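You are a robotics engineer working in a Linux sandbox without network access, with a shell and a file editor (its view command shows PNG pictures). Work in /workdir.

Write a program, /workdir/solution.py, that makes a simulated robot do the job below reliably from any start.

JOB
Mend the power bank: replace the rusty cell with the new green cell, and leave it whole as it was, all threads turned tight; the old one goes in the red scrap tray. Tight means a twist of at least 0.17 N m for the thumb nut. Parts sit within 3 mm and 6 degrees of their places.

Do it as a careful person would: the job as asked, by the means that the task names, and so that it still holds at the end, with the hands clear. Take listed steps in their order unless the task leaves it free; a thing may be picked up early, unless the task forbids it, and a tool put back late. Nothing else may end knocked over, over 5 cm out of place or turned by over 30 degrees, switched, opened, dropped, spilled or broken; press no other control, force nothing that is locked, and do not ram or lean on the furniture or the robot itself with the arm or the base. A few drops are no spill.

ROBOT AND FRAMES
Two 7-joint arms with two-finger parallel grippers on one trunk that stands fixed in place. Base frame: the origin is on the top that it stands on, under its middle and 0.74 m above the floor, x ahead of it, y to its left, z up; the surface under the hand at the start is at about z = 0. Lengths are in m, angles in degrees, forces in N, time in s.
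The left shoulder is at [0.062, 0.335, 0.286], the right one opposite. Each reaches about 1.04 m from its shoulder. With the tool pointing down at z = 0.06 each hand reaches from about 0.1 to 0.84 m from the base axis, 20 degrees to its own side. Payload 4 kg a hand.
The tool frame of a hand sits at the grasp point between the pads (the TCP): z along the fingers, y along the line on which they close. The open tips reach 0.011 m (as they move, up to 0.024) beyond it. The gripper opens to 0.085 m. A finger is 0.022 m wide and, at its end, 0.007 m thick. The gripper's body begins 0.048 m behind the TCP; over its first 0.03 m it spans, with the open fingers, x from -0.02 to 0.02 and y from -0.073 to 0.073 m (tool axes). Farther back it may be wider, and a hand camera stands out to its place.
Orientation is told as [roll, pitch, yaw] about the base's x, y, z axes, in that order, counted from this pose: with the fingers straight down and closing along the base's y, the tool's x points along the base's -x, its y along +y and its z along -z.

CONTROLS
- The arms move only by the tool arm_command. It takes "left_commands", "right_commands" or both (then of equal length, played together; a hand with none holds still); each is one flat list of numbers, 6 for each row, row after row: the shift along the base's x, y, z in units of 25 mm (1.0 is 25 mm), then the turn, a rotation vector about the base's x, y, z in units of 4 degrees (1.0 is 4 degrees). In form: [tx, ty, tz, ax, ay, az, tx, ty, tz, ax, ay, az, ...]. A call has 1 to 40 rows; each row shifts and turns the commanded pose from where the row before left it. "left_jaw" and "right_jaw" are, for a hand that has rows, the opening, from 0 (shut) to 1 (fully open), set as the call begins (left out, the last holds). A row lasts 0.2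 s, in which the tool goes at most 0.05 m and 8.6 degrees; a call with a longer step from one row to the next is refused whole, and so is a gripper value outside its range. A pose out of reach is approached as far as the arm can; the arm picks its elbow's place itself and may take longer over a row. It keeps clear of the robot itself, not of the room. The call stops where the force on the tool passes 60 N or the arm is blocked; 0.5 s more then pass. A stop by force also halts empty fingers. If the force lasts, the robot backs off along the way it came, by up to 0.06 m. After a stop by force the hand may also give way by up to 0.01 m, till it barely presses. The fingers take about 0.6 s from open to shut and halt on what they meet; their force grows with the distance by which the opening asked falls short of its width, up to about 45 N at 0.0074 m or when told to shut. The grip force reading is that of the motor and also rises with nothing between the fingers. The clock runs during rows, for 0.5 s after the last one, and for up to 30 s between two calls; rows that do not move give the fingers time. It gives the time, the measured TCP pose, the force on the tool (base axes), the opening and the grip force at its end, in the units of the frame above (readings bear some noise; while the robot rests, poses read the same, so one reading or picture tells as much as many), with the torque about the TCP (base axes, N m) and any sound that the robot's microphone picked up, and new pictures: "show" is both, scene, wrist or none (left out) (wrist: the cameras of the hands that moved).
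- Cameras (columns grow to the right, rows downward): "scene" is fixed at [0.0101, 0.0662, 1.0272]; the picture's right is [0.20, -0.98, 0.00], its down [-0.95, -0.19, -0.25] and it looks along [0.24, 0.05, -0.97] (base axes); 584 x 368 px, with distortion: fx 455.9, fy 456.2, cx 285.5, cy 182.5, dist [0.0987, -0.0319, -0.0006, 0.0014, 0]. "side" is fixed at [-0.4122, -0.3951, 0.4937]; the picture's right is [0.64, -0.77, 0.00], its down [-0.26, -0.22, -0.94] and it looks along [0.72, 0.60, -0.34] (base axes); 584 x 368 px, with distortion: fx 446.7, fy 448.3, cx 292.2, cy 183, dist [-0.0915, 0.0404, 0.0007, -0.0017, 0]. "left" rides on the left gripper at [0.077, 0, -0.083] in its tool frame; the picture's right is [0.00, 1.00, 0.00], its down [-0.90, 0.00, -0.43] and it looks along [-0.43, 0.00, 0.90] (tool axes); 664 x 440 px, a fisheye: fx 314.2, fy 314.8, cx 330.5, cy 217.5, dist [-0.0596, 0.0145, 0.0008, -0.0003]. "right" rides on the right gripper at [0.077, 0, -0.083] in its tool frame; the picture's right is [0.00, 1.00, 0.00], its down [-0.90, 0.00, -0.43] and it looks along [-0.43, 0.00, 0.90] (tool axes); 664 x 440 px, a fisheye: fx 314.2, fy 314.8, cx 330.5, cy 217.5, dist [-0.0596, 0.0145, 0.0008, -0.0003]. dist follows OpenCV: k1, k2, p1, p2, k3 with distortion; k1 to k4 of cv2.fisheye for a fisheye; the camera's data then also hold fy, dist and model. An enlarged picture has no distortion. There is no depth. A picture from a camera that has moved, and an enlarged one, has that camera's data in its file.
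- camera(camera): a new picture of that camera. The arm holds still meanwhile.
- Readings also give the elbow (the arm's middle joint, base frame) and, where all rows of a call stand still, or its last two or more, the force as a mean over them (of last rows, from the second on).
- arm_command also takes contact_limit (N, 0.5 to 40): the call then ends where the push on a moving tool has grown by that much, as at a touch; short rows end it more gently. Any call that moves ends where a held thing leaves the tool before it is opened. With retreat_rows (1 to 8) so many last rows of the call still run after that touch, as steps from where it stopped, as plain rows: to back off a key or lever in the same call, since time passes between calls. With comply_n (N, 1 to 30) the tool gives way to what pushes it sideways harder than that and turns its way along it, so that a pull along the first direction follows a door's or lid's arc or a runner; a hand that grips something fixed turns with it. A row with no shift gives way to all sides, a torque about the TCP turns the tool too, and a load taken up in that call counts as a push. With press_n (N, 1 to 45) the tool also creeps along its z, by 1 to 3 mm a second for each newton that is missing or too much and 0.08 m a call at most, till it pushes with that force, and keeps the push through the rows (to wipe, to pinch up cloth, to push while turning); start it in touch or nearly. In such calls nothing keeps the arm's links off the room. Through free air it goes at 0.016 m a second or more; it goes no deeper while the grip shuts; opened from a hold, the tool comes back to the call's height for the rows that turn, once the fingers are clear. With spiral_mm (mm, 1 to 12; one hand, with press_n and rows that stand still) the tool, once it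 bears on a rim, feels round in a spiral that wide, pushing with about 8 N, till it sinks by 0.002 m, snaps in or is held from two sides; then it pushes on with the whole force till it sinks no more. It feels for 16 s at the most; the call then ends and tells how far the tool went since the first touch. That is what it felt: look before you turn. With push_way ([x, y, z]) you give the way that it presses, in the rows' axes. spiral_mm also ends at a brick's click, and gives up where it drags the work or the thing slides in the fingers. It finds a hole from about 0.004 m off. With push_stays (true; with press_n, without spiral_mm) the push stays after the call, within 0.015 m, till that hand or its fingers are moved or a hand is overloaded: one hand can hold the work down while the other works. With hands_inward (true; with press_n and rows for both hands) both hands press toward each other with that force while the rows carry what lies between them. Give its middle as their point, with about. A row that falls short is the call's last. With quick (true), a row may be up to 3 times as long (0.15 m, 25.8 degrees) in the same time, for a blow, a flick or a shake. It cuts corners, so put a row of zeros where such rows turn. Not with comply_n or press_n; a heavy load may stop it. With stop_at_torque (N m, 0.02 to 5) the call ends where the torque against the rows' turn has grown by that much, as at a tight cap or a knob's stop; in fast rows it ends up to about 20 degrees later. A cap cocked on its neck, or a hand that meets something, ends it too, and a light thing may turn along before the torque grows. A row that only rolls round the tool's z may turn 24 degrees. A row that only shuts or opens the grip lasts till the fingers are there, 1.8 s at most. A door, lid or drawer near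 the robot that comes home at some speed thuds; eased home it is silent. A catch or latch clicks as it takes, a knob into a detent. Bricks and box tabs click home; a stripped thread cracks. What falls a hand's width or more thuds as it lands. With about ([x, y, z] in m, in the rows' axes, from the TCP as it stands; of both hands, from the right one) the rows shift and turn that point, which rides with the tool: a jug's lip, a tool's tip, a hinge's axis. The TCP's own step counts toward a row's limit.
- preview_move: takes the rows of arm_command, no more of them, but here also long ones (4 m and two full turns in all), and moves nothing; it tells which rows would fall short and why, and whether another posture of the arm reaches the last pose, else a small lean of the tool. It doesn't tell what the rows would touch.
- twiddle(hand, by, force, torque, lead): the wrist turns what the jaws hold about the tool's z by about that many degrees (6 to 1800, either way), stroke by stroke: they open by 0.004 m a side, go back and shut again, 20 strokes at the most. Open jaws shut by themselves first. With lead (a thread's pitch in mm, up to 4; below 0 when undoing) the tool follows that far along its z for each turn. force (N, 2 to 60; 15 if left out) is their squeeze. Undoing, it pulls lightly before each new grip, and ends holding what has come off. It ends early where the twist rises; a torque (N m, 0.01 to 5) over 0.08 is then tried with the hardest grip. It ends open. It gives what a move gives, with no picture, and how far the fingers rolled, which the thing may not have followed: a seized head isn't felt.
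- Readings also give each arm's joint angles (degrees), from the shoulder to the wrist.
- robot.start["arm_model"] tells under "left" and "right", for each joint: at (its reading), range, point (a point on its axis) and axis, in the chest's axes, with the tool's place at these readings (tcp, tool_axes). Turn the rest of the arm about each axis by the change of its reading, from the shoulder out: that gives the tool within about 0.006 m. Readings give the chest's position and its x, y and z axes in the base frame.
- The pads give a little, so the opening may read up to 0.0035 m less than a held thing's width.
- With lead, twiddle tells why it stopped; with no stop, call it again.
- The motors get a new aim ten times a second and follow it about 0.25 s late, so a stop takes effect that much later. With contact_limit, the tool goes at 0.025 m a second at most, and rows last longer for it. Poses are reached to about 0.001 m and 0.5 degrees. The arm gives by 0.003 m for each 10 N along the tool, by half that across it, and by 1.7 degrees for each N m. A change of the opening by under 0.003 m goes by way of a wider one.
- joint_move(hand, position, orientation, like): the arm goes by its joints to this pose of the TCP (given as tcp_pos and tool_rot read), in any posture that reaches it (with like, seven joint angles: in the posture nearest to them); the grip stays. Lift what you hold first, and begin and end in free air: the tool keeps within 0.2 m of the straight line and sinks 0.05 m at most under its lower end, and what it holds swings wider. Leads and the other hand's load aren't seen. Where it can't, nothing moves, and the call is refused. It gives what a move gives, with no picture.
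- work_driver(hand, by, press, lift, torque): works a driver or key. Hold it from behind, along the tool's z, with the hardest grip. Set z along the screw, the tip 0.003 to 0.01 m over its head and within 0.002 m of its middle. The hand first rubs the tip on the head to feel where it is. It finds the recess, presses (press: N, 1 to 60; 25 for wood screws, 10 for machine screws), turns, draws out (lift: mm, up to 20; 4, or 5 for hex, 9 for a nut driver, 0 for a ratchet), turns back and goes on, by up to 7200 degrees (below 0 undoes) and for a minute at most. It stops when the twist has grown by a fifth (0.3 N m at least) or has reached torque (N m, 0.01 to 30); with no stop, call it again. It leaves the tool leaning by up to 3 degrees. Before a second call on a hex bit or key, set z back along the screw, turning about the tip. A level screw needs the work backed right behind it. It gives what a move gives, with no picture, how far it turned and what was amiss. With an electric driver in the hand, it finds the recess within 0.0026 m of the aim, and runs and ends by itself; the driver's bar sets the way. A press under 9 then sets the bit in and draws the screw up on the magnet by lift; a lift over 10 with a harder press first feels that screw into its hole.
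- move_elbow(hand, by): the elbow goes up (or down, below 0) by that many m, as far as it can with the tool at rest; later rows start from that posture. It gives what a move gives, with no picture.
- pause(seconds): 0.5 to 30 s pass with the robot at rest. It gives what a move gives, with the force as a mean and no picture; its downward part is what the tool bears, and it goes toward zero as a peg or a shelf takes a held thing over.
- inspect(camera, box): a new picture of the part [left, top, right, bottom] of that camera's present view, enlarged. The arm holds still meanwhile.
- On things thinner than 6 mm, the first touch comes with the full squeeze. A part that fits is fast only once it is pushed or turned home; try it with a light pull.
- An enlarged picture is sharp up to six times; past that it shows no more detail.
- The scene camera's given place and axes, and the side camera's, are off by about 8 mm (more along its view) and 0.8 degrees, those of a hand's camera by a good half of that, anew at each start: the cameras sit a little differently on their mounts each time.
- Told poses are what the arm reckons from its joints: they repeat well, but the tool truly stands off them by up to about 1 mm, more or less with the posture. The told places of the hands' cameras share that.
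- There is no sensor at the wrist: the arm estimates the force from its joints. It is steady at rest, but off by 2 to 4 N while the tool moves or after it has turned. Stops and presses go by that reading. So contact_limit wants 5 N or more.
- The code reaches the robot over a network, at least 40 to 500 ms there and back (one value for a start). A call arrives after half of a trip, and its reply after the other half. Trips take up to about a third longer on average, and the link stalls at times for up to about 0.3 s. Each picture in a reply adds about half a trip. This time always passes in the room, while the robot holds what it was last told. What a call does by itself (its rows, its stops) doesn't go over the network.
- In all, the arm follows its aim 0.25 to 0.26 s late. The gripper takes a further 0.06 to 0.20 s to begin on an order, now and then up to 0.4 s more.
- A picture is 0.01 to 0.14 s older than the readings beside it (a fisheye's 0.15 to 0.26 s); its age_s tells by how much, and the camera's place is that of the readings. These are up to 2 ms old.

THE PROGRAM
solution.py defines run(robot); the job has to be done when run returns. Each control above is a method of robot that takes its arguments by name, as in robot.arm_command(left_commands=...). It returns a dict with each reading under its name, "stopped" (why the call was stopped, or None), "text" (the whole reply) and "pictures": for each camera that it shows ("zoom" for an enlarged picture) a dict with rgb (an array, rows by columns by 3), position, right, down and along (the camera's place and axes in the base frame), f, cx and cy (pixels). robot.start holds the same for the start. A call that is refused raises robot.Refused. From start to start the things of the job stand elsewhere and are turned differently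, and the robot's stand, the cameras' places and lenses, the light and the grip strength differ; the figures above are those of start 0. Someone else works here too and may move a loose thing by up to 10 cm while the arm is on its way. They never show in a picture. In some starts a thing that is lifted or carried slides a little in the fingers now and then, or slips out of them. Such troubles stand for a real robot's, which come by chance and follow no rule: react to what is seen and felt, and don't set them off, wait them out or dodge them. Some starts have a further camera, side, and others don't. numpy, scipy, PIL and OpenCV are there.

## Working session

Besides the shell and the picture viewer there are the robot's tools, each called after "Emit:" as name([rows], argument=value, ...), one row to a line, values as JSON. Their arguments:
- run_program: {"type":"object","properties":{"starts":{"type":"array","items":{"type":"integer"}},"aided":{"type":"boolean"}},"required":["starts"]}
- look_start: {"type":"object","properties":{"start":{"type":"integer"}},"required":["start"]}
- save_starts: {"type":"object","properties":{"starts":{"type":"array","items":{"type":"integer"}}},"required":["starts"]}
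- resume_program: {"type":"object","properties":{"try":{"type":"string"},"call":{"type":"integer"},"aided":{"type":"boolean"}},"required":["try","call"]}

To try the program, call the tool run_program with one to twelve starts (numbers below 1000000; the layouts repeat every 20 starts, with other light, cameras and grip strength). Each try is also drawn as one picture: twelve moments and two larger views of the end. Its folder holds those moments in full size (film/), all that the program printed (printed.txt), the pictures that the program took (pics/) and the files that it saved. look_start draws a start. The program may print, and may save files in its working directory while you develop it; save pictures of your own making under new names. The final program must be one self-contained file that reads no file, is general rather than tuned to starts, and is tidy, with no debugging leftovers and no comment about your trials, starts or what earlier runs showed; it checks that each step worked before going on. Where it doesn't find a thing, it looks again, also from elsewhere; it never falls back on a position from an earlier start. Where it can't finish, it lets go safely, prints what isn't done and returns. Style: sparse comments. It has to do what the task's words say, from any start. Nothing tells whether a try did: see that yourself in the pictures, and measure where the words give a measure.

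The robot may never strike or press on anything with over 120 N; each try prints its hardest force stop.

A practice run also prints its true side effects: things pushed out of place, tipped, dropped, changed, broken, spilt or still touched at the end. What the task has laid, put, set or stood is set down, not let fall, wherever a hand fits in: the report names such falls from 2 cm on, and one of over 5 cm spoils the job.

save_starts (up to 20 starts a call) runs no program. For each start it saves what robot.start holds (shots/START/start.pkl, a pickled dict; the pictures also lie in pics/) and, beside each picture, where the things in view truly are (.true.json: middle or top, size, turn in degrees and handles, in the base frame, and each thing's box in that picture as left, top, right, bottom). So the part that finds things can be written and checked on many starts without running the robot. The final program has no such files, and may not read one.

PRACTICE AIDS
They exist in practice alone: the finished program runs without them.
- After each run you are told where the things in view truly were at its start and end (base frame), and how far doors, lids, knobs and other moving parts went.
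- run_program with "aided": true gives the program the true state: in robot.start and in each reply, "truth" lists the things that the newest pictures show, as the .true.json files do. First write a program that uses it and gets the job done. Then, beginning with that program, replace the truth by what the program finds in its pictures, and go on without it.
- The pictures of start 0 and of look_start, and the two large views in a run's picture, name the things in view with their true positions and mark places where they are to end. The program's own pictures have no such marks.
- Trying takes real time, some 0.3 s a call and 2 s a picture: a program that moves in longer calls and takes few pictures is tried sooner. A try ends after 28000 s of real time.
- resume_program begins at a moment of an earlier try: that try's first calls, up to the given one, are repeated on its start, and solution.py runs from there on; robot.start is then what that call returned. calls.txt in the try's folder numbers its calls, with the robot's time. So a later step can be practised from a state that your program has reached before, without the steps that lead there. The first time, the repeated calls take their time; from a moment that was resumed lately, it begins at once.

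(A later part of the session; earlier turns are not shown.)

Emit:
run_program(starts=[200,201,202,203,204,205,206,207,208,209,212,214])

```text
start 200: the program ran to its end; ended at 964 s after 479 calls; force stops 0; side effects: none; picture: runs/036_start200/film.png
truly, at the start (base frame, m): green cell middle [0.159, 0.293, 0.033], turned -106.0 degrees; yellow hood middle [0.228, 0.06, 0.075], turned -90.0 degrees; thumb nut middle [0.228, 0.128, 0.105], turned -90.0 degrees; thumb nut middle [0.228, -0.008, 0.105], turned -90.0 degrees; scrap top [0.368, 0.116, 0.004], turned -95.0 degrees; leaflet middle [0.583, -0.055, 0.133], turned -99.0 degrees; white key middle [0.309, 0.608, 0.007], turned -73.0 degrees; magnifying glass middle [0.618, 0.48, 0.009], turned -65.0 degrees; red scrap tray middle [0.368, 0.116, 0.012], turned -95.0 degrees; orange key middle [0.248, 0.607, 0.007], turned -85.0 degrees; power bank middle [0.212, 0.06, 0.056], turned -90.0 degrees; white key middle [0.189, 0.609, 0.007], turned -77.0 degrees
truly, at the end (base frame, m): green cell middle [0.228, 0.059, 0.049], turned -1.0 degrees; blue contact board middle [0.228, 0.06, 0.087], turned -90.0 degrees; yellow hood middle [0.228, 0.06, 0.075], turned -90.0 degrees; thumb nut middle [0.228, 0.128, 0.105], turned -49.0 degrees; thumb nut middle [0.228, -0.008, 0.105], turned -103.0 degrees; rusty cell middle [0.369, 0.116, 0.037], turned -95.0 degrees; scrap top [0.368, 0.116, 0.004], turned -95.0 degrees; power bank middle [0.212, 0.06, 0.056], turned -90.0 degrees; red scrap tray middle [0.368, 0.116, 0.012], turned -95.0 degrees; leaflet middle [0.583, -0.055, 0.133], turned -99.0 degrees

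start 201: the program ran to its end; ended at 900 s after 472 calls; force stops 0; side effects: none; picture: runs/036_start201/film.png
truly, at the start (base frame, m): green cell middle [0.381, 0.078, 0.033], turned 70.0 degrees; yellow hood middle [0.228, -0.09, 0.075], turned -90.0 degrees; thumb nut middle [0.228, -0.022, 0.105], turned -90.0 degrees; thumb nut middle [0.228, -0.158, 0.105], turned -90.0 degrees; scrap top [0.314, -0.195, 0.004], turned 93.0 degrees; leaflet middle [0.578, -0.111, 0.133], turned -98.0 degrees; ring binder middle [0.588, -0.64, 0.159], turned -90.0 degrees; magnifying glass middle [0.618, 0.33, 0.009], turned -65.0 degrees; red scrap tray middle [0.314, -0.195, 0.012], turned 93.0 degrees; power bank middle [0.212, -0.09, 0.056], turned -90.0 degrees
truly, at the end (base frame, m): green cell middle [0.229, -0.09, 0.049], turned 115.0 degrees; blue contact board middle [0.229, -0.089, 0.087], turned -89.0 degrees; yellow hood middle [0.228, -0.09, 0.075], turned -90.0 degrees; thumb nut middle [0.227, -0.022, 0.105], turned 123.0 degrees; thumb nut middle [0.229, -0.158, 0.105], turned 154.0 degrees; rusty cell middle [0.315, -0.198, 0.037], turned -177.0 degrees; scrap top [0.314, -0.195, 0.004], turned 93.0 degrees; power bank middle [0.212, -0.09, 0.056], turned -90.0 degrees; red scrap tray middle [0.314, -0.195, 0.012], turned 93.0 degrees; leaflet middle [0.578, -0.111, 0.133], turned -98.0 degrees

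start 202: the program ran to its end; ended at 1273 s after 709 calls; force stops 0; side effects: none; picture: runs/036_start202/film.png
truly, at the start (base frame, m): green cell middle [0.337, 0.097, 0.033], turned 116.0 degrees; yellow hood middle [0.228, 0.01, 0.075], turned -90.0 degrees; thumb nut middle [0.228, 0.078, 0.105], turned -90.0 degrees; thumb nut middle [0.228, -0.058, 0.105], turned -90.0 degrees; scrap top [0.318, -0.24, 0.004], turned -90.0 degrees; leaflet middle [0.566, -0.098, 0.133], turned -102.0 degrees; red scrap tray middle [0.318, -0.24, 0.012], turned -90.0 degrees; ring binder middle [0.588, -0.54, 0.159], turned -90.0 degrees; power bank middle [0.212, 0.01, 0.056], turned -90.0 degrees; magnifying glass middle [0.618, 0.43, 0.009], turned -65.0 degrees
truly, at the end (base frame, m): green cell middle [0.228, 0.01, 0.049], turned 146.0 degrees; blue contact board middle [0.228, 0.01, 0.087], turned -90.0 degrees; yellow hood middle [0.228, 0.009, 0.075], turned -90.0 degrees; thumb nut middle [0.227, 0.078, 0.105], turned 33.0 degrees; thumb nut middle [0.228, -0.058, 0.105], turned 117.0 degrees; rusty cell middle [0.332, -0.24, 0.037], turned -108.0 degrees; scrap top [0.318, -0.24, 0.004], turned -90.0 degrees; power bank middle [0.212, 0.01, 0.056], turned -90.0 degrees; red scrap tray middle [0.318, -0.24, 0.012], turned -90.0 degrees; leaflet middle [0.566, -0.098, 0.133], turned -102.0 degrees
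Trying to take off the first nut: the load slipped out of the fingers
Trying to tighten the first nut: the hand met something over the first thumb nut
Trying to tighten the first nut: the load slipped out of the fingers

start 203: the program ran to its end; ended at 1792 s after 903 calls; force stops 0; side effects: none; picture: runs/036_start203/film.png
truly, at the start (base frame, m): green cell middle [0.353, 0.054, 0.033], turned -60.0 degrees; yellow hood middle [0.228, 0.06, 0.075], turned -90.0 degrees; thumb nut middle [0.228, 0.128, 0.105], turned -90.0 degrees; thumb nut middle [0.228, -0.008, 0.105], turned -90.0 degrees; scrap top [0.318, -0.19, 0.004], turned -90.0 degrees; leaflet middle [0.587, 0.03, 0.133], turned -93.0 degrees; power bank middle [0.212, 0.06, 0.056], turned -90.0 degrees; red scrap tray middle [0.318, -0.19, 0.012], turned -90.0 degrees; magnifying glass middle [0.618, 0.48, 0.009], turned -65.0 degrees
truly, at the end (base frame, m): green cell middle [0.228, 0.06, 0.049], turned -15.0 degrees; blue contact board middle [0.228, 0.059, 0.087], turned -90.0 degrees; yellow hood middle [0.228, 0.06, 0.075], turned -90.0 degrees; thumb nut middle [0.227, 0.128, 0.105], turned -144.0 degrees; thumb nut middle [0.228, -0.008, 0.105], turned -58.0 degrees; rusty cell middle [0.318, -0.19, 0.037], turned -121.0 degrees; scrap top [0.318, -0.19, 0.004], turned -90.0 degrees; power bank middle [0.212, 0.06, 0.056], turned -90.0 degrees; red scrap tray middle [0.318, -0.19, 0.012], turned -90.0 degrees; leaflet middle [0.587, 0.03, 0.133], turned -93.0 degrees
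Trying to put in the new cell: the load slipped out of the fingers
Trying to tighten the first nut: the load slipped out of the fingers
Trying to tighten the first nut: the load slipped out of the fingers
Trying to tighten the first nut: the first thumb nut did not come to rest
Trying to tighten the first nut: the load slipped out of the fingers

start 204: the program ran to its end; ended at 916 s after 469 calls; force stops 0; side effects: none; picture: runs/036_start204/film.png
truly, at the start (base frame, m): green cell middle [0.393, -0.01, 0.033], turned -79.0 degrees; yellow hood middle [0.228, -0.09, 0.075], turned -90.0 degrees; thumb nut middle [0.228, -0.022, 0.105], turned -90.0 degrees; thumb nut middle [0.228, -0.158, 0.105], turned -90.0 degrees; scrap top [0.318, -0.34, 0.004], turned -90.0 degrees; leaflet middle [0.58, -0.101, 0.133], turned -92.0 degrees; ring binder middle [0.588, -0.64, 0.159], turned -90.0 degrees; red scrap tray middle [0.318, -0.34, 0.012], turned -90.0 degrees; power bank middle [0.212, -0.09, 0.056], turned -90.0 degrees
truly, at the end (base frame, m): green cell middle [0.227, -0.09, 0.049], turned -48.0 degrees; blue contact board middle [0.228, -0.09, 0.087], turned -89.0 degrees; yellow hood middle [0.228, -0.09, 0.075], turned -90.0 degrees; thumb nut middle [0.227, -0.022, 0.105], turned 121.0 degrees; thumb nut middle [0.228, -0.158, 0.105], turned 108.0 degrees; rusty cell middle [0.333, -0.341, 0.037], turned -150.0 degrees; scrap top [0.318, -0.34, 0.004], turned -90.0 degrees; power bank middle [0.212, -0.09, 0.056], turned -90.0 degrees; red scrap tray middle [0.318, -0.34, 0.012], turned -90.0 degrees; leaflet middle [0.58, -0.101, 0.133], turned -92.0 degrees

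start 205: the program ran to its end; ended at 1026 s after 488 calls; force stops 0; side effects: none; picture: runs/036_start205/film.png
truly, at the start (base frame, m): green cell middle [0.247, 0.187, 0.033], turned 111.0 degrees; yellow hood middle [0.228, 0.06, 0.075], turned -90.0 degrees; thumb nut middle [0.228, 0.128, 0.105], turned -90.0 degrees; thumb nut middle [0.228, -0.008, 0.105], turned -90.0 degrees; scrap top [0.318, -0.19, 0.004], turned -90.0 degrees; leaflet middle [0.511, 0.132, 0.133], turned -92.0 degrees; magnifying glass middle [0.618, 0.48, 0.009], turned -65.0 degrees; red scrap tray middle [0.318, -0.19, 0.012], turned -90.0 degrees; power bank middle [0.212, 0.06, 0.056], turned -90.0 degrees
truly, at the end (base frame, m): green cell middle [0.228, 0.06, 0.049], turned 126.0 degrees; blue contact board middle [0.228, 0.06, 0.087], turned -89.0 degrees; yellow hood middle [0.228, 0.06, 0.075], turned -90.0 degrees; thumb nut middle [0.228, 0.128, 0.105], turned -38.0 degrees; thumb nut middle [0.228, -0.008, 0.105], turned 61.0 degrees; rusty cell middle [0.318, -0.191, 0.037], turned -131.0 degrees; scrap top [0.318, -0.19, 0.004], turned -90.0 degrees; power bank middle [0.212, 0.06, 0.056], turned -90.0 degrees; red scrap tray middle [0.318, -0.19, 0.012], turned -90.0 degrees; leaflet middle [0.511, 0.132, 0.133], turned -92.0 degrees
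Trying to tighten the second nut: the load slipped out of the fingers

start 206: the program ran to its end; ended at 980 s after 485 calls; force stops 0; side effects: none; picture: runs/036_start206/film.png
truly, at the start (base frame, m): green cell middle [0.371, 0.011, 0.033], turned -139.0 degrees; yellow hood middle [0.228, 0.06, 0.075], turned -90.0 degrees; thumb nut middle [0.228, 0.128, 0.105], turned -90.0 degrees; thumb nut middle [0.228, -0.008, 0.105], turned -90.0 degrees; scrap top [0.318, -0.19, 0.004], turned -90.0 degrees; leaflet middle [0.537, -0.036, 0.133], turned -87.0 degrees; red scrap tray middle [0.318, -0.19, 0.012], turned -90.0 degrees; ring binder middle [0.588, -0.49, 0.159], turned -90.0 degrees; power bank middle [0.212, 0.06, 0.056], turned -90.0 degrees
truly, at the end (base frame, m): green cell middle [0.227, 0.06, 0.049], turned 161.0 degrees; blue contact board middle [0.229, 0.06, 0.087], turned -89.0 degrees; yellow hood middle [0.228, 0.06, 0.075], turned -90.0 degrees; thumb nut middle [0.228, 0.128, 0.105], turned -70.0 degrees; thumb nut middle [0.228, -0.008, 0.105], turned -57.0 degrees; rusty cell middle [0.318, -0.191, 0.037], turned -120.0 degrees; scrap top [0.318, -0.19, 0.004], turned -90.0 degrees; power bank middle [0.212, 0.06, 0.056], turned -90.0 degrees; red scrap tray middle [0.318, -0.19, 0.012], turned -90.0 degrees; leaflet middle [0.537, -0.036, 0.133], turned -87.0 degrees

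start 207: the program ran to its end; ended at 962 s after 475 calls; force stops 0; side effects: none; picture: runs/036_start207/film.png
truly, at the start (base frame, m): green cell middle [0.285, -0.165, 0.033], turned 62.0 degrees; yellow hood middle [0.228, -0.04, 0.075], turned -90.0 degrees; thumb nut middle [0.228, 0.028, 0.105], turned -90.0 degrees; thumb nut middle [0.228, -0.108, 0.105], turned -90.0 degrees; scrap top [0.318, -0.29, 0.004], turned -90.0 degrees; ring binder middle [0.588, -0.59, 0.159], turned -90.0 degrees; leaflet middle [0.52, -0.117, 0.133], turned -96.0 degrees; red scrap tray middle [0.318, -0.29, 0.012], turned -90.0 degrees; magnifying glass middle [0.618, 0.38, 0.009], turned -65.0 degrees
truly, at the end (base frame, m): green cell middle [0.228, -0.04, 0.049], turned 167.0 degrees; blue contact board middle [0.228, -0.04, 0.087], turned -90.0 degrees; yellow hood middle [0.228, -0.041, 0.075], turned -90.0 degrees; thumb nut middle [0.227, 0.028, 0.105], turned 147.0 degrees; thumb nut middle [0.228, -0.108, 0.105], turned 143.0 degrees; rusty cell middle [0.333, -0.292, 0.037], turned -90.0 degrees; scrap top [0.318, -0.29, 0.004], turned -90.0 degrees; power bank middle [0.212, -0.04, 0.056], turned -90.0 degrees; red scrap tray middle [0.318, -0.29, 0.012], turned -90.0 degrees; leaflet middle [0.52, -0.117, 0.133], turned -96.0 degrees

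start 208: the program ran to its end; ended at 1001 s after 482 calls; force stops 0; side effects: none; picture: runs/036_start208/film.png
truly, at the start (base frame, m): green cell middle [0.391, 0.202, 0.033], turned 143.0 degrees; yellow hood middle [0.228, -0.04, 0.075], turned -90.0 degrees; thumb nut middle [0.228, 0.028, 0.105], turned -90.0 degrees; thumb nut middle [0.228, -0.108, 0.105], turned -90.0 degrees; scrap top [0.318, -0.29, 0.004], turned -90.0 degrees; leaflet middle [0.516, -0.057, 0.133], turned -94.0 degrees; red scrap tray middle [0.318, -0.29, 0.012], turned -90.0 degrees; power bank middle [0.212, -0.04, 0.056], turned -90.0 degrees; ring binder middle [0.588, -0.59, 0.159], turned -90.0 degrees; magnifying glass middle [0.618, 0.38, 0.009], turned -65.0 degrees
truly, at the end (base frame, m): green cell middle [0.228, -0.04, 0.049], turned 173.0 degrees; blue contact board middle [0.228, -0.04, 0.087], turned -90.0 degrees; yellow hood middle [0.228, -0.041, 0.075], turned -90.0 degrees; thumb nut middle [0.227, 0.027, 0.105], turned -66.0 degrees; thumb nut middle [0.228, -0.109, 0.105], turned -20.0 degrees; rusty cell middle [0.334, -0.292, 0.037], turned -150.0 degrees; scrap top [0.318, -0.29, 0.004], turned -90.0 degrees; power bank middle [0.212, -0.041, 0.056], turned -90.0 degrees; red scrap tray middle [0.318, -0.29, 0.012], turned -90.0 degrees; leaflet middle [0.516, -0.057, 0.133], turned -94.0 degrees
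Trying to lift off the hood: the load slipped out of the fingers

start 209: the program ran to its end; ended at 1435 s after 811 calls; force stops 0; side effects: none; picture: runs/036_start209/film.png
truly, at the start (base frame, m): green cell middle [0.3, 0.011, 0.033], turned 159.0 degrees; yellow hood middle [0.228, -0.09, 0.075], turned -90.0 degrees; thumb nut middle [0.228, -0.022, 0.105], turned -90.0 degrees; thumb nut middle [0.228, -0.158, 0.105], turned -90.0 degrees; scrap top [0.223, -0.255, 0.004], turned -175.0 degrees; ring binder middle [0.588, -0.64, 0.159], turned -90.0 degrees; leaflet middle [0.523, -0.123, 0.133], turned -73.0 degrees; red scrap tray middle [0.223, -0.255, 0.012], turned -175.0 degrees; power bank middle [0.212, -0.09, 0.056], turned -90.0 degrees
truly, at the end (base frame, m): green cell middle [0.227, -0.09, 0.049], turned -164.0 degrees; blue contact board middle [0.228, -0.09, 0.087], turned -90.0 degrees; yellow hood middle [0.228, -0.091, 0.075], turned -90.0 degrees; thumb nut middle [0.227, -0.022, 0.105], turned 75.0 degrees; thumb nut middle [0.228, -0.158, 0.105], turned 119.0 degrees; rusty cell middle [0.254, -0.268, 0.037], turned -152.0 degrees; scrap top [0.223, -0.255, 0.004], turned -175.0 degrees; power bank middle [0.212, -0.09, 0.056], turned -90.0 degrees; red scrap tray middle [0.223, -0.255, 0.012], turned -175.0 degrees; leaflet middle [0.533, -0.116, 0.133], turned -76.0 degrees
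Trying to put in the new cell: the load slipped out of the fingers
Trying to put back the contact board: the fingers missed the contact board
Trying to put back the hood: the load slipped out of the fingers
Trying to put back the hood: the hood did not come to rest
Trying to put back the hood: the hood did not come to rest

start 212: the program ran to its end; ended at 1072 s after 520 calls; force stops 0; side effects: none; picture: runs/036_start212/film.png
truly, at the start (base frame, m): green cell middle [0.35, 0.151, 0.033], turned -163.0 degrees; yellow hood middle [0.204, 0.093, 0.075], turned -135.0 degrees; thumb nut middle [0.252, 0.141, 0.105], turned -135.0 degrees; thumb nut middle [0.156, 0.045, 0.105], turned -135.0 degrees; scrap top [0.091, -0.147, 0.004], turned -135.0 degrees; leaflet middle [0.427, -0.016, 0.133], turned -132.0 degrees; orange key middle [0.605, 0.466, 0.007], turned -130.0 degrees; white key middle [0.564, 0.509, 0.007], turned -122.0 degrees; white key middle [0.649, 0.424, 0.007], turned -118.0 degrees; power bank middle [0.192, 0.105, 0.056], turned -135.0 degrees
truly, at the end (base frame, m): green cell middle [0.204, 0.094, 0.049], turned -180.0 degrees; blue contact board middle [0.204, 0.094, 0.087], turned -135.0 degrees; yellow hood middle [0.204, 0.094, 0.075], turned -135.0 degrees; thumb nut middle [0.251, 0.142, 0.105], turned -97.0 degrees; thumb nut middle [0.156, 0.045, 0.105], turned 51.0 degrees; rusty cell middle [0.113, -0.123, 0.037], turned -135.0 degrees; scrap top [0.091, -0.147, 0.004], turned -135.0 degrees; power bank middle [0.192, 0.105, 0.056], turned -135.0 degrees; leaflet middle [0.427, -0.016, 0.133], turned -132.0 degrees; red scrap tray middle [0.091, -0.147, 0.012], turned -135.0 degrees
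Trying to put back the hood: the fingers missed the hood

start 214: the program ran to its end; ended at 1101 s after 532 calls; force stops 0; side effects: none; picture: runs/036_start214/film.png
truly, at the start (base frame, m): green cell middle [0.172, 0.2, 0.033], turned -50.0 degrees; yellow hood middle [0.178, -0.09, 0.075], turned -90.0 degrees; thumb nut middle [0.178, -0.022, 0.105], turned -90.0 degrees; thumb nut middle [0.178, -0.158, 0.105], turned -90.0 degrees; scrap top [0.268, -0.34, 0.004], turned -90.0 degrees; ring binder middle [0.538, -0.64, 0.159], turned -90.0 degrees; red scrap tray middle [0.268, -0.34, 0.012], turned -90.0 degrees; leaflet middle [0.487, -0.213, 0.133], turned -103.0 degrees
truly, at the end (base frame, m): blue contact board middle [0.178, -0.09, 0.087], turned -89.0 degrees; yellow hood middle [0.178, -0.09, 0.075], turned -90.0 degrees; thumb nut middle [0.178, -0.022, 0.105], turned 114.0 degrees; thumb nut middle [0.178, -0.158, 0.105], turned -22.0 degrees; rusty cell middle [0.254, -0.311, 0.037], turned -90.0 degrees; scrap top [0.268, -0.34, 0.004], turned -90.0 degrees; power bank middle [0.162, -0.09, 0.056], turned -90.0 degrees; red scrap tray middle [0.268, -0.34, 0.012], turned -90.0 degrees; leaflet middle [0.487, -0.213, 0.133], turned -103.0 degrees
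Trying to tighten the second nut: the load slipped out of the fingers
```

View /workdir/runs/036_start214/film.png

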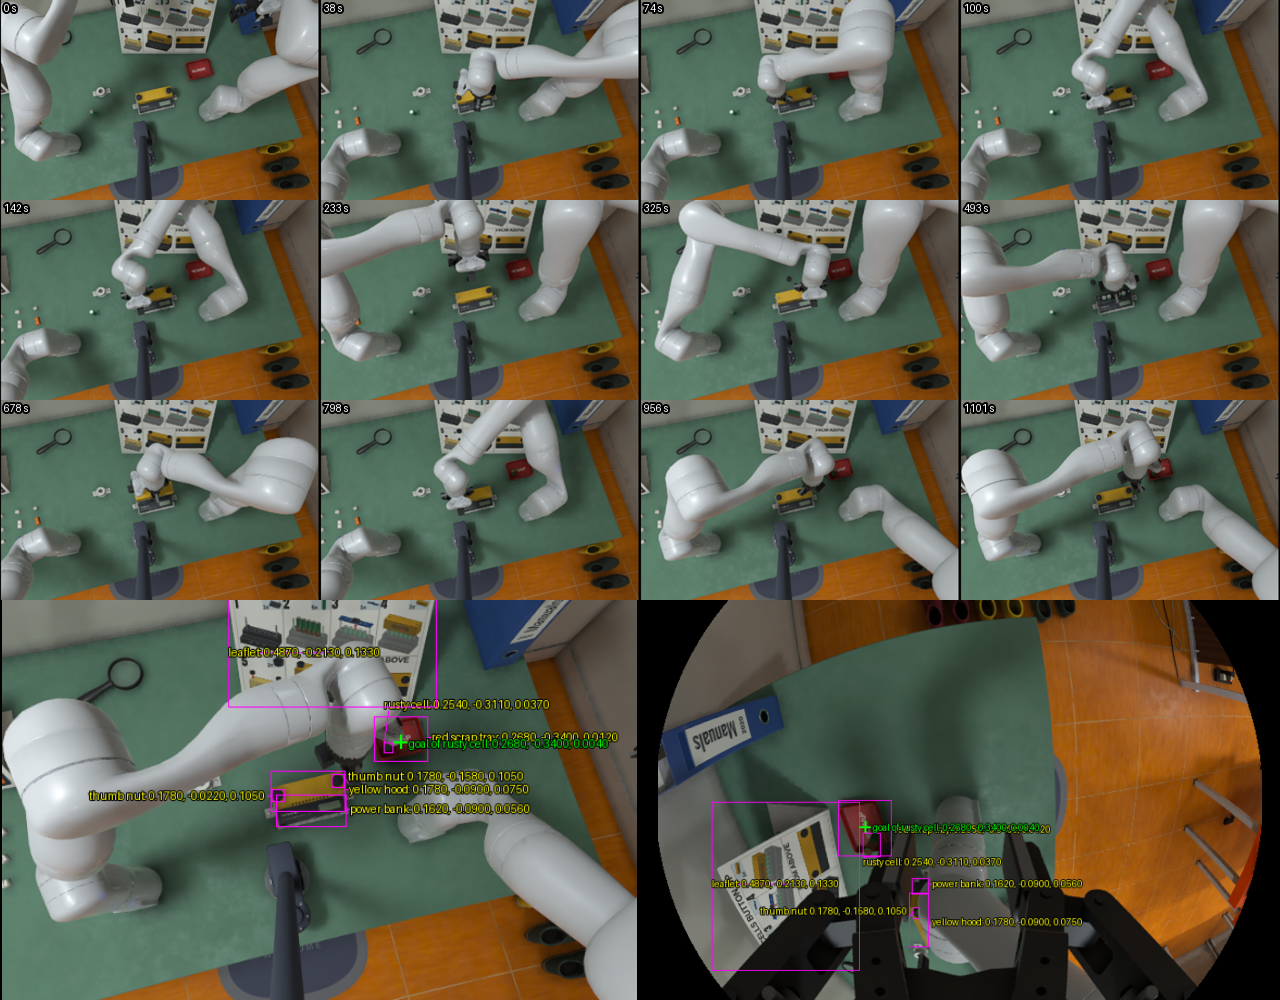

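View /workdir/runs/036_start209/film.png

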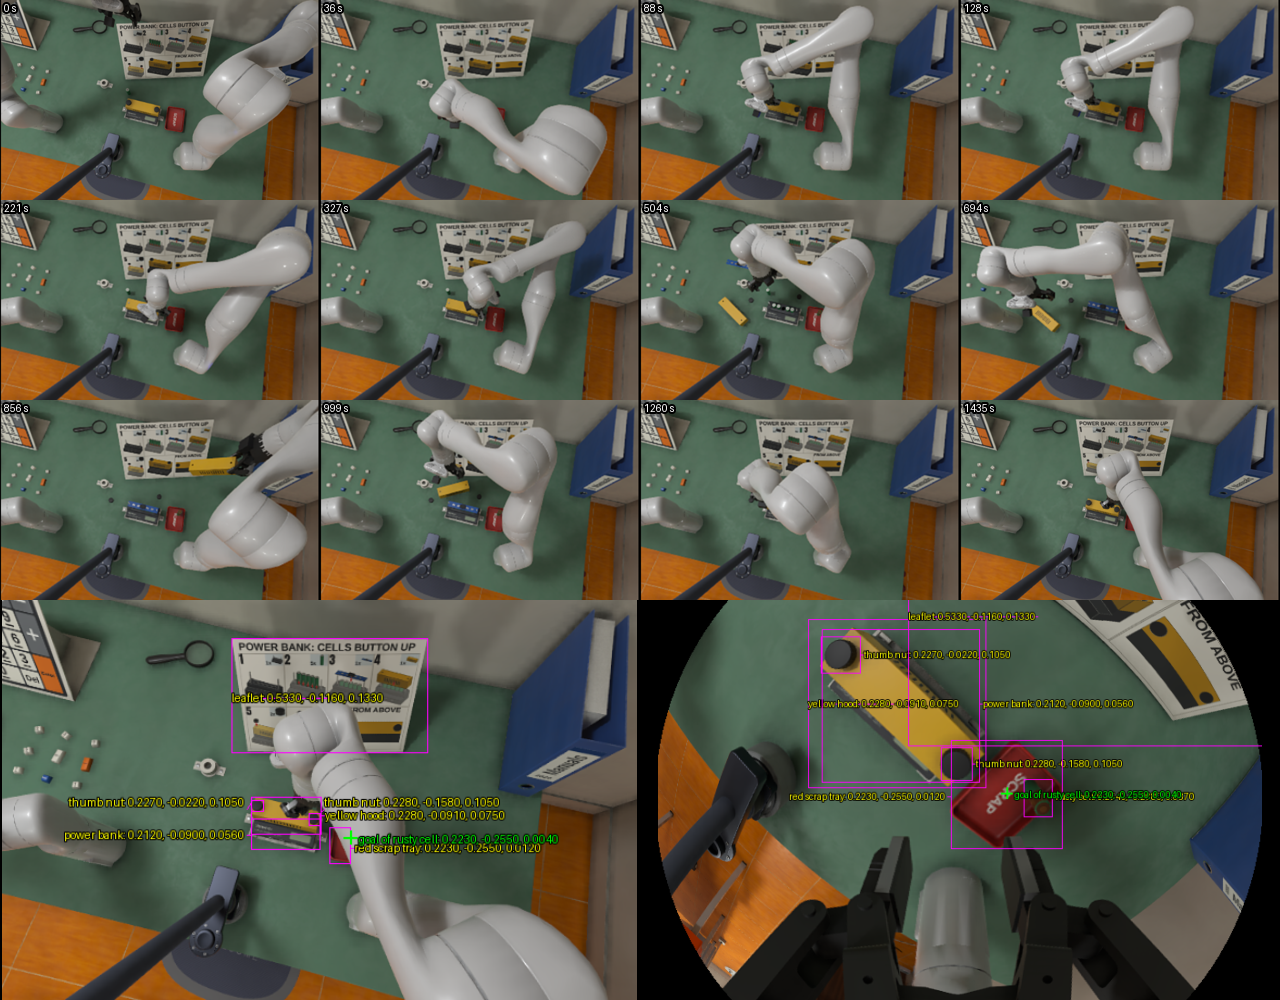

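```bash
cd /workdir; ls runs/036_start209 runs/036_start209/film; ls runs/036_start209/pics | wc -l; cat runs/036_start209/printed.txt; head -5 runs/036_start209/calls.txt; cat dev/harness.py; cat dev/log.py dev/mont.py
```

```text
runs/036_start209:
calls.txt
film
film.png
pics
printed.txt
solution.py

runs/036_start209/film:
00_0s.png
01_36s.png
02_88s.png
03_128s.png
04_221s.png
05_327s.png
06_504s.png
07_694s.png
08_856s.png
09_999s.png
10_1260s.png
11_1435s.png
246
Trying to put in the new cell: the load slipped out of the fingers
Trying to put back the contact board: the fingers missed the contact board
Trying to put back the hood: the load slipped out of the fingers
Trying to put back the hood: the hood did not come to rest
Trying to put back the hood: the hood did not come to rest
1 1.3 s arm_command
2 5.9 s arm_command
3 10.5 s arm_command
4 12.1 s arm_command
5 18.0 s arm_command


# ================= dev harness =================
import pickle as _pk, traceback as _tb, time as _time, sys as _sys
np.set_printoptions(suppress=True,linewidth=200)
_REC=None
class Rec:
    def __init__(s, r):
        s.r=r; s.start=r.start; s.Refused=r.Refused; s.n=0; s.t=r.start.get('time',0); s.truth=[]; s.left=None; s.slips=0; s.rng=np.random.default_rng(int(abs(sum(r.start['right_tcp_pos'])+sum(r.start['left_tcp_pos']))*1e4)+_SEED)
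        s.f=open('log.pkl','wb'); s.dump('start',{},r.start)
    def dump(s,name,k,out):
        o={a:b for a,b in out.items() if a!='pictures'}
        o['pictures']={c:{a:(b if a!='rgb' else None) for a,b in p.items()} for c,p in (out.get('pictures') or {}).items()}
        _pk.dump((s.n,name,k,o),s.f); s.f.flush()
        if out.get('truth'): s.truth=out['truth']
        s.t=out.get('time',s.t); st=out.get('stopped') or ''
        if 'spiral_mm' in k: say('spiral:',st,out['text'].split('time:')[0][:400])
        elif (st and 'as much as was asked' not in st) or out.get('heard'): say(f'{name}:',st[:110],out.get('heard') or '')
    def __getattr__(s,name):
        f=getattr(s.r,name)
        def g0(**k):
            out=f(**k); s.n+=1; s.dump(name,k,out); return out
        def g(**k):
            job=_JOB[0]
            if _HAZARD and name=='arm_command' and job and job.load and job.hand.held_width and 'press_n' not in k:
                h=job.hand.side; rows=k[h+'_commands']; n=len(rows)//6
                if np.any(rows) and s.slips<_MAXSLIPS:
                    if s.left is None: s.left=s.rng.exponential(_HAZARD)
                    if s.left<n*.2:
                        i=max(int(s.left/.2),1); s.left=None; s.slips+=1
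                        g0(**{**k,h+'_commands':rows[:6*i]})
                        o=g0(**{h+'_commands':[0]*6,h+'_jaw':(job.hand.held_width+.008)/.085})
                        say('** SLIP',job.load.name,'at',_mm(o[h+'_tcp_pos']))
                        o=g0(**{h+'_commands':[0]*12,h+'_jaw':0.})
                        o['stopped']='the held thing left the tool'
                        return o
                    s.left-=n*.2
            return g0(**k)
        return g
def say(*a): print(f'[{_REC.n} {_REC.t:.0f}s]' if _REC else '',*a)
_NAMES={'hood':'yellow hood','contact board':'board','first thumb nut':'nut','second thumb nut':'nut','new cell':'green cell','rusty cell':'rusty','tray':'red scrap'}
def _mm(v): return np.round(np.asarray(v)*1e3,1)
def _vs(thing,frame):
    c=[t for t in _REC.truth if _NAMES[thing.name] in t['name'] and 'centre' in t]
    if not c: return ''
    t=min(c,key=lambda t:norm(np.array(t['centre'])-frame[:3,3]))
    return f"err {_mm(frame[:3,3]-t['centre'])} yaw {0 if thing.kind.round else wrap(bearing(frame[:,0])-t['yaw'],180):.1f} Ttilt {t['tilt']}"
_lastq=[None]
def _wrapfn(name,post):
    f=globals()[name]
    def g(*a,**k):
        r=f(*a,**k); post(r,*a,**k); return r
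    globals()[name]=g
def _wrap(cls,name,post=None,pre=None):
    if not hasattr(cls,name): return
    f=getattr(cls,name)
    def g(self,*a,**k):
        x=pre(self,*a,**k) if pre else None
        r=f(self,*a,**k)
        if post: post(self,x,r,*a,**k)
        return r
    setattr(cls,name,g)
def _q(r,*a,**k): _lastq[0]=np.round(r[1],2)
_wrapfn('fit',_q)
def _rf(r,views,marks,frame,*a):
    solid=marks[0][0]
    if solid is STUD: say('   stud',_mm(r[0][:3,3]),'moved',_mm(r[0][:3,3]-frame[:3,3]),np.round(r[1],2))
    if solid is NUT.solid and a[0][2]==.004: say('   nut sits',_mm(r[0][:3,3]),np.round(r[1],2))
    if solid is RING: _rings.append(f'{_mm((inv(frame)@r[0])[:3,3])}q{r[1].min():.1f}')
_rings=[]
_wrapfn('refine',_rf)
def _rc(s,x,r,*a): say('   cells',*_rings,'bank',_mm(s.bank[:2,3]),round(bearing(s.bank[:,0]),2)); _rings.clear()
_wrap(Job,'read_cells',_rc)
_wrap(Scout,'confirm',lambda s,x,r,t,*a,**k: say('   locate',t.name,r,_mm(t.pose[:3,3]),f'{bearing(t.pose[:,0]):.1f} tilt {tilt(t.pose):.1f}',_lastq[0],_vs(t,t.pose)))
_wrap(Job,'search',lambda s,x,r,t,*a,**k: say('   search',t.name,_mm(t.pose[:3,3]),f'{bearing(t.pose[:,0]):.0f} tilt {tilt(t.pose):.0f}',_vs(t,t.pose)))
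_wrap(Scout,'calibrate',lambda s,x,r,*a: say('   calib',s.hand.side,np.round(difference(s.hand.eye.mount,pose())*[1e3,1e3,1e3,1,1,1],2),_lastq[0],_vs(s.hood,s.hood.pose)))
_wrap(Carrier,'check_hold',lambda s,x,r,*a,**k: say('   hold',s.load.name,_mm(s.hold[:3,3]),'d',np.round(difference(s.hold,x)*[1e3,1e3,1e3,1,1,1],1),_lastq[0],f'w {s.hand.opening}',_vs(s.load,s.hand.tool@s.hold)),lambda s,*a,**k:s.hold.copy())
_wrap(Carrier,'choose_grip',lambda s,x,r,t,*a,**k: say('   grip',t.name,s.hand.side,f'turn {turn_of(t.pose@r):.0f} lean {180-tilt(t.pose@r):.0f}'))
_wrap(Carrier,'let_go',None,lambda s,g,*a,**k: say('   let go',s.load.name,_mm(g[:3,3]),f'{bearing(g[:,0]):.0f} gap',_mm(s.gap(g))))
_wrap(Hand,'align',lambda s,x,r,g,*a,**k: say('     align',_REC.n-x,np.round(difference(s.tool,g)*[1e3,1e3,1e3,1,1,1],1)),lambda s,*a,**k:_REC.n)
_wrap(Hand,'touch',lambda s,x,r,g,*a,**k: say('     touch',bool(r),_mm(s.tool[:3,3]-g[:3,3]),'z',_mm(s.tool[2,3]),'F',s.read('contact_force')))
_wrap(Job,'rust_by_slot',lambda s,x,r,*a: say('   rust',np.round(list(r.values()),2)))
_wrap(View,'contrast',lambda s,x,r,*a: say('   contrast',r and round(r,2)))
_wrap(Scout,'shows_spots',lambda s,x,r,t,f: say('   spots',np.round(f[:3,2],2),round(r,2),_lastq[0]))
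_wrap(Scout,'lies_otherwise',lambda s,x,r,*a: say('   otherwise',bool(r)))
def _save(job,idx):
    st=dict(things=[{k:v for k,v in t.__dict__.items() if k!='kind'} for t in job.things],height=job.room.height,bank=job.bank,slot=job.slot,
        hand=job.hands.index(job.hand) if job.hand else None,hands=[dict(eye=h.eye.__dict__,parked=h.parked) for h in job.hands],idx=idx,time=_REC.t,n=_REC.n,
        start={k:v for k,v in _REC.start.items() if k in('arm_model','chest position')})
    _pk.dump(st,open(f'state_{idx}.pkl','wb'))
def _load(job,st):
    for t,d in zip(job.things,st['things']): t.__dict__.update(d)
    job.room.height=st['height']; job.bank=st['bank']; job.slot=st['slot']; job.hand=job.hands[st['hand']]
    for h,d in zip(job.hands,st['hands']): h.eye.__dict__.update(d['eye']); h.parked=d['parked']
_steps=Job.steps
_JOB=[None]
def _steps2(self):
    _JOB[0]=self
    def w(i,name,f):
        first=[True]
        def g():
            say('==',i,name)
            if first[0]: _save(self,i); first[0]=False
            return f()
        return name,g
    all_=[w(i,*s) for i,s in enumerate(_steps(self))]
    if _STATE: _load(self,_STATE)
    all_=all_[_STATE['idx'] if _STATE else 0:_UNTIL]
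    return _EXPERIMENT(self,all_) if _EXPERIMENT else all_
Job.steps=_steps2
_wrap(Carrier,'recover',None,lambda s,*a: say('!! TROUBLE; recover'))
_run=run
def run(robot):
    global _REC
    out=_sys.stdout; _sys.stdout=open('out.txt','w',1); _REC=Rec(robot); t0=_time.time()
    if _STATE: _REC.start={**_STATE['start'],**robot.start}; _REC.n=_STATE['n']
    try: _run(_REC)
    except Exception: print(_tb.format_exc()); print('CRASH',_tb.format_exc().splitlines()[-1],file=out)
    say('end; real',round(_time.time()-t0)); _sys.stdout=out
    for l in open('out.txt'):
        if l.startswith(('Trying','Not done')): print(l[:130].strip())
_HAZARD=0; _MAXSLIPS=4; _SEED=0; _STATE=None; _UNTIL=None; _EXPERIMENT=None
import pickle,sys,numpy as np
def load(d):
    out=[]
    with open(d+'/log.pkl','rb') as f:
        while True:
            try: out.append(pickle.load(f))
            except EOFError: return out
if __name__=='__main__':
    L=load(sys.argv[1]); a=int(sys.argv[2]) if len(sys.argv)>2 else 0; b=int(sys.argv[3]) if len(sys.argv)>3 else 10**6
    h='right'
    for n,name,k,o in L:
        if 'left_commands' in k or k.get('hand')=='left': h='left'
        if 'right_commands' in k or k.get('hand')=='right': h='right'
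        if not a<=n<=b: continue
        c=k.get(h+'_commands'); s=''
        if c: c=np.reshape(c,(-1,6)); s=f'{len(c)}r {np.round(c.sum(0)*[25,25,25,4,4,4],1).tolist()}'
        x={p:(round(q,3) if isinstance(q,float) else q) for p,q in k.items() if not p.endswith('commands')}
        if h+'_tcp_pos' in o and name not in('camera','inspect'): print(n,o['time'],name[:7],s,x or '','>',o[h+'_tcp_pos'],o[h+'_tool_rot'],'F',o[h+'_contact_force'],'w',o[h+'_grip_width'],np.round(o[h+'_joint angles']).astype(int).tolist(),(o['stopped'] or '')[:70])
        else: print(n,name)
import sys,cv2,numpy as np
out=sys.argv[1]; cols=int(sys.argv[2]); W=int(sys.argv[3]); fs=sys.argv[4:]
ims=[]
for f in fs:
    i=cv2.imread(f)
    if i is None: continue
    s=W/i.shape[1]; i=cv2.resize(i,(W,int(i.shape[0]*s)),interpolation=cv2.INTER_CUBIC if s>1 else cv2.INTER_AREA)
    cv2.putText(i,'/'.join(f.split('/')[-2:])[-40:],(4,14),0,.45,(255,255,255),1); ims.append(i)
rows=[]
for k in range(0,len(ims),cols):
    r=ims[k:k+cols]; H=max(i.shape[0] for i in r)
    r=[np.pad(i,((0,H-i.shape[0]),(0,0),(0,0))) for i in r]+[np.zeros((H,W,3),np.uint8)]*(cols-len(r))
    rows.append(np.hstack(r))
cv2.imwrite(out,np.vstack(rows))
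```

```bash
cd /workdir && ls runs/036_start214/pics | grep png | tr '\n' ' '; echo; ls runs/036_start209/pics | grep png | tr '\n' ' '; cat runs/036_start209/pics/$(ls runs/036_start209/pics | grep json | tail -1)
```

```text
000_left.png 000_right.png 000_scene.png 000_side.png 009_right.png 011_right.png 014_right.png 017_right.png 020_right.png 022_right.png 025_right.png 027_right.png 030_right.png 035_right.png 037_right.png 042_right.png 044_right.png 110_right.png 111_zoom.png 124_left.png 126_left.png 128_left.png 132_left.png 134_left.png 136_left.png 138_left.png 140_left.png 143_left.png 145_left.png 147_left.png 151_left.png 153_left.png 207_left.png 208_zoom.png 219_left.png 221_left.png 228_left.png 240_left.png 243_left.png 251_left.png 259_left.png 261_left.png 267_left.png 269_left.png 282_left.png 283_zoom.png 289_left.png 291_left.png 306_right.png 308_right.png 312_right.png 314_right.png 324_right.png 325_zoom.png 335_right.png 337_right.png 342_right.png 344_right.png 354_right.png 359_right.png 367_right.png 370_right.png 375_right.png 377_right.png 384_right.png 390_right.png 396_right.png 398_right.png 403_right.png 407_right.png 417_right.png 418_zoom.png 420_right.png 421_zoom.png 423_right.png 424_zoom.png 425_right.png 426_zoom.png 476_right.png 478_right.png 488_left.png 492_left.png 502_left.png 504_left.png 506_left.png 509_left.png 510_zoom.png 515_left.png 517_left.png 527_left.png 528_zoom.png 530_left.png 531_zoom.png 533_left.png 534_zoom.png 535_left.png 536_zoom.png 583_left.png 585_left.png 
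000_left.png 000_right.png 000_scene.png 000_side.png 009_right.png 011_right.png 014_right.png 017_right.png 021_right.png 025_right.png 027_right.png 030_right.png 032_right.png 037_right.png 040_right.png 044_right.png 046_right.png 112_right.png 113_zoom.png 123_right.png 125_right.png 184_right.png 185_zoom.png 196_right.png 198_right.png 209_right.png 221_right.png 223_right.png 231_right.png 239_right.png 241_right.png 247_right.png 249_right.png 258_right.png 259_zoom.png 266_right.png 268_right.png 272_right.png 274_right.png 279_right.png 284_right.png 294_right.png 297_right.png 299_right.png 303_right.png 305_right.png 310_right.png 312_right.png 320_right.png 321_zoom.png 332_right.png 334_right.png 339_right.png 341_right.png 350_right.png 352_right.png 356_right.png 358_right.png 369_right.png 378_right.png 380_right.png 391_right.png 399_right.png 406_right.png 409_right.png 415_right.png 417_right.png 429_right.png 431_right.png 434_right.png 436_right.png 438_right.png 442_right.png 446_right.png 449_right.png 481_right.png 511_right.png 513_right.png 562_right.png 611_right.png 634_right.png 663_right.png 665_right.png 668_right.png 671_right.png 675_right.png 677_right.png 681_right.png 683_right.png 685_right.png 687_right.png 689_right.png 692_right.png 696_right.png 698_right.png 705_right.png 710_right.png 716_right.png 718_right.png 723_right.png 725_right.png 735_right.png 736_zoom.png 738_right.png 739_zoom.png 741_right.png 742_zoom.png 743_right.png 744_zoom.png 794_right.png 796_right.png 801_right.png 803_right.png 813_right.png 814_zoom.png 816_right.png 817_zoom.png 819_right.png 820_zoom.png 821_right.png 822_zoom.png 869_right.png 871_right.png {"position": [0.282, -0.103, 0.2548], "right": [0.7277, -0.6859, 0.0028], "down": [-0.6202, -0.6564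, 0.4296], "along": [-0.2928, -0.3144, -0.903], "f": 314.2, "cx": 330.5, "cy": 217.5, "fy": 314.8, "dist": [-0.0596, 0.0145, 0.0008, -0.0003], "model": "fisheye", "age_s": 0.209}
```

```bash
cd /workdir && P=runs/036_start209/pics; F=runs/036_start209/film; Q=runs/036_start214/pics; python3 dev/mont.py /tmp/m.png 4 420 $Q/269_left.png $Q/337_right.png $Q/344_right.png $Q/585_left.png $P/436_right.png $P/449_right.png $P/481_right.png $P/511_right.png $P/562_right.png $P/611_right.png $P/634_right.png $P/665_right.png $F/08_856s.png $F/09_999s.png $P/683_right.png $P/689_right.png; sed -n 440,690p runs/036_start209/calls.txt | awk '{printf "%s:%s%s ",$1,$2,substr($4,1,1)}'
```

```text
440:778.6a 441:779.5m 442:780.9a 443:782.2m 444:783.5a 445:784.4m 446:785.6a 447:786.5m 448:787.7a 449:788.6m 450:789.8a 451:790.7m 452:791.9a 453:792.8m 454:794.0a 455:794.9m 456:796.2a 457:798.3m 458:799.3a 459:800.2m 460:801.4a 461:801.5c 462:803.1a 463:803.2c 464:805.4a 465:806.6a 466:810.0a 467:811.9a 468:814.6a 469:817.9a 470:819.1a 471:820.0m 472:821.7a 473:822.6m 474:823.8a 475:824.7m 476:826.1a 477:827.0m 478:828.2a 479:829.1m 480:830.3a 481:831.2m 482:832.4a 483:833.3m 484:834.7a 485:836.5m 486:837.7a 487:838.6m 488:839.8a 489:840.7m 490:841.9a 491:842.8m 492:844.0a 493:844.9m 494:846.1a 495:847.0m 496:848.2a 497:849.1m 498:850.3a 499:851.2m 500:852.5a 501:853.4m 502:854.6a 503:855.5m 504:856.7a 505:857.6m 506:858.6a 507:859.5m 508:860.7a 509:864.3a 510:864.5c 511:865.8a 512:868.6a 513:871.0a 514:875.3a 515:876.5a 516:877.5m 517:878.6a 518:879.5m 519:880.8a 520:881.6m 521:882.9a 522:883.8m 523:885.0a 524:885.9m 525:887.1a 526:888.0m 527:889.2a 528:890.1m 529:891.3a 530:892.2m 531:893.5a 532:894.4m 533:895.6a 534:896.5m 535:897.7a 536:898.6m 537:899.8a 538:900.7m 539:901.9a 540:902.8m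 541:904.0a 542:905.0m 543:906.3a 544:907.2m 545:908.0a 546:908.9m 547:911.0a 548:911.9m 549:913.1a 550:914.0m 551:915.6a 552:916.5m 553:917.7a 554:918.6m 555:919.8a 556:920.7m 557:924.4a 558:924.5c 559:925.8a 560:928.6a 561:931.2a 562:934.2a 563:935.5a 564:936.4m 565:937.6a 566:938.5m 567:939.9a 568:940.8m 569:942.0a 570:942.9m 571:944.1a 572:945.0m 573:946.2a 574:947.1m 575:948.4a 576:949.4m 577:950.4a 578:951.3m 579:954.1a 580:954.2c 581:955.5a 582:958.6a 583:959.8a 584:963.6a 585:964.8a 586:966.2a 587:967.4a 588:969.0m 589:970.2a 590:971.4m 591:972.6a 592:973.5m 593:974.7a 594:975.6m 595:976.8a 596:977.7m 597:978.9a 598:979.8m 599:981.0a 600:981.9m 601:983.1a 602:984.1m 603:985.4a 604:986.2m 605:987.5a 606:988.4m 607:989.6a 608:990.5m 609:990.6c 610:994.8a 611:994.9c 612:999.2a 613:999.4c 614:1005.3a 615:1006.5a 616:1006.6c 617:1008.2a 618:1013.2a 619:1014.4a 620:1014.5c 621:1020.1a 622:1020.2c 623:1022.4a 624:1026.0a 625:1027.6a 626:1027.7c 627:1032.2a 628:1032.3c 629:1036.6a 630:1036.7c 631:1045.3a 632:1045.4c 633:1049.7a 634:1049.8c 635:1054.1a 636:1054.2c 637:1056.1p 638:1057.5a 639:1065.0a 640:1065.1c 641:1066.6a 642:1066.7c 643:1068.4a 644:1071.2a 645:1073.1a 646:1075.3a 647:1077.2a 648:1082.0a 649:1082.1c 650:1083.5a 651:1086.7a 652:1087.9a 653:1089.7a 654:1089.8c 655:1091.4a 656:1093.2a 657:1095.0a 658:1096.5a 659:1097.9a 660:1098.0c 661:1099.6a 662:1099.7c 663:1100.6p 664:1101.8a 665:1104.6a 666:1105.8a 667:1106.0c 668:1107.8a 669:1108.0c 670:1109.8a 671:1111.2a 672:1112.6a 673:1114.6a 674:1116.0a 675:1118.2a 676:1119.7a 677:1124.3a 678:1124.4c 679:1124.6i 680:1126.4a 681:1126.5c 682:1126.8i 683:1128.5a 684:1128.5c 685:1128.8i 686:1129.0c 687:1129.2i 688:1130.8a 689:1132.2a 690:1133.6a 
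```

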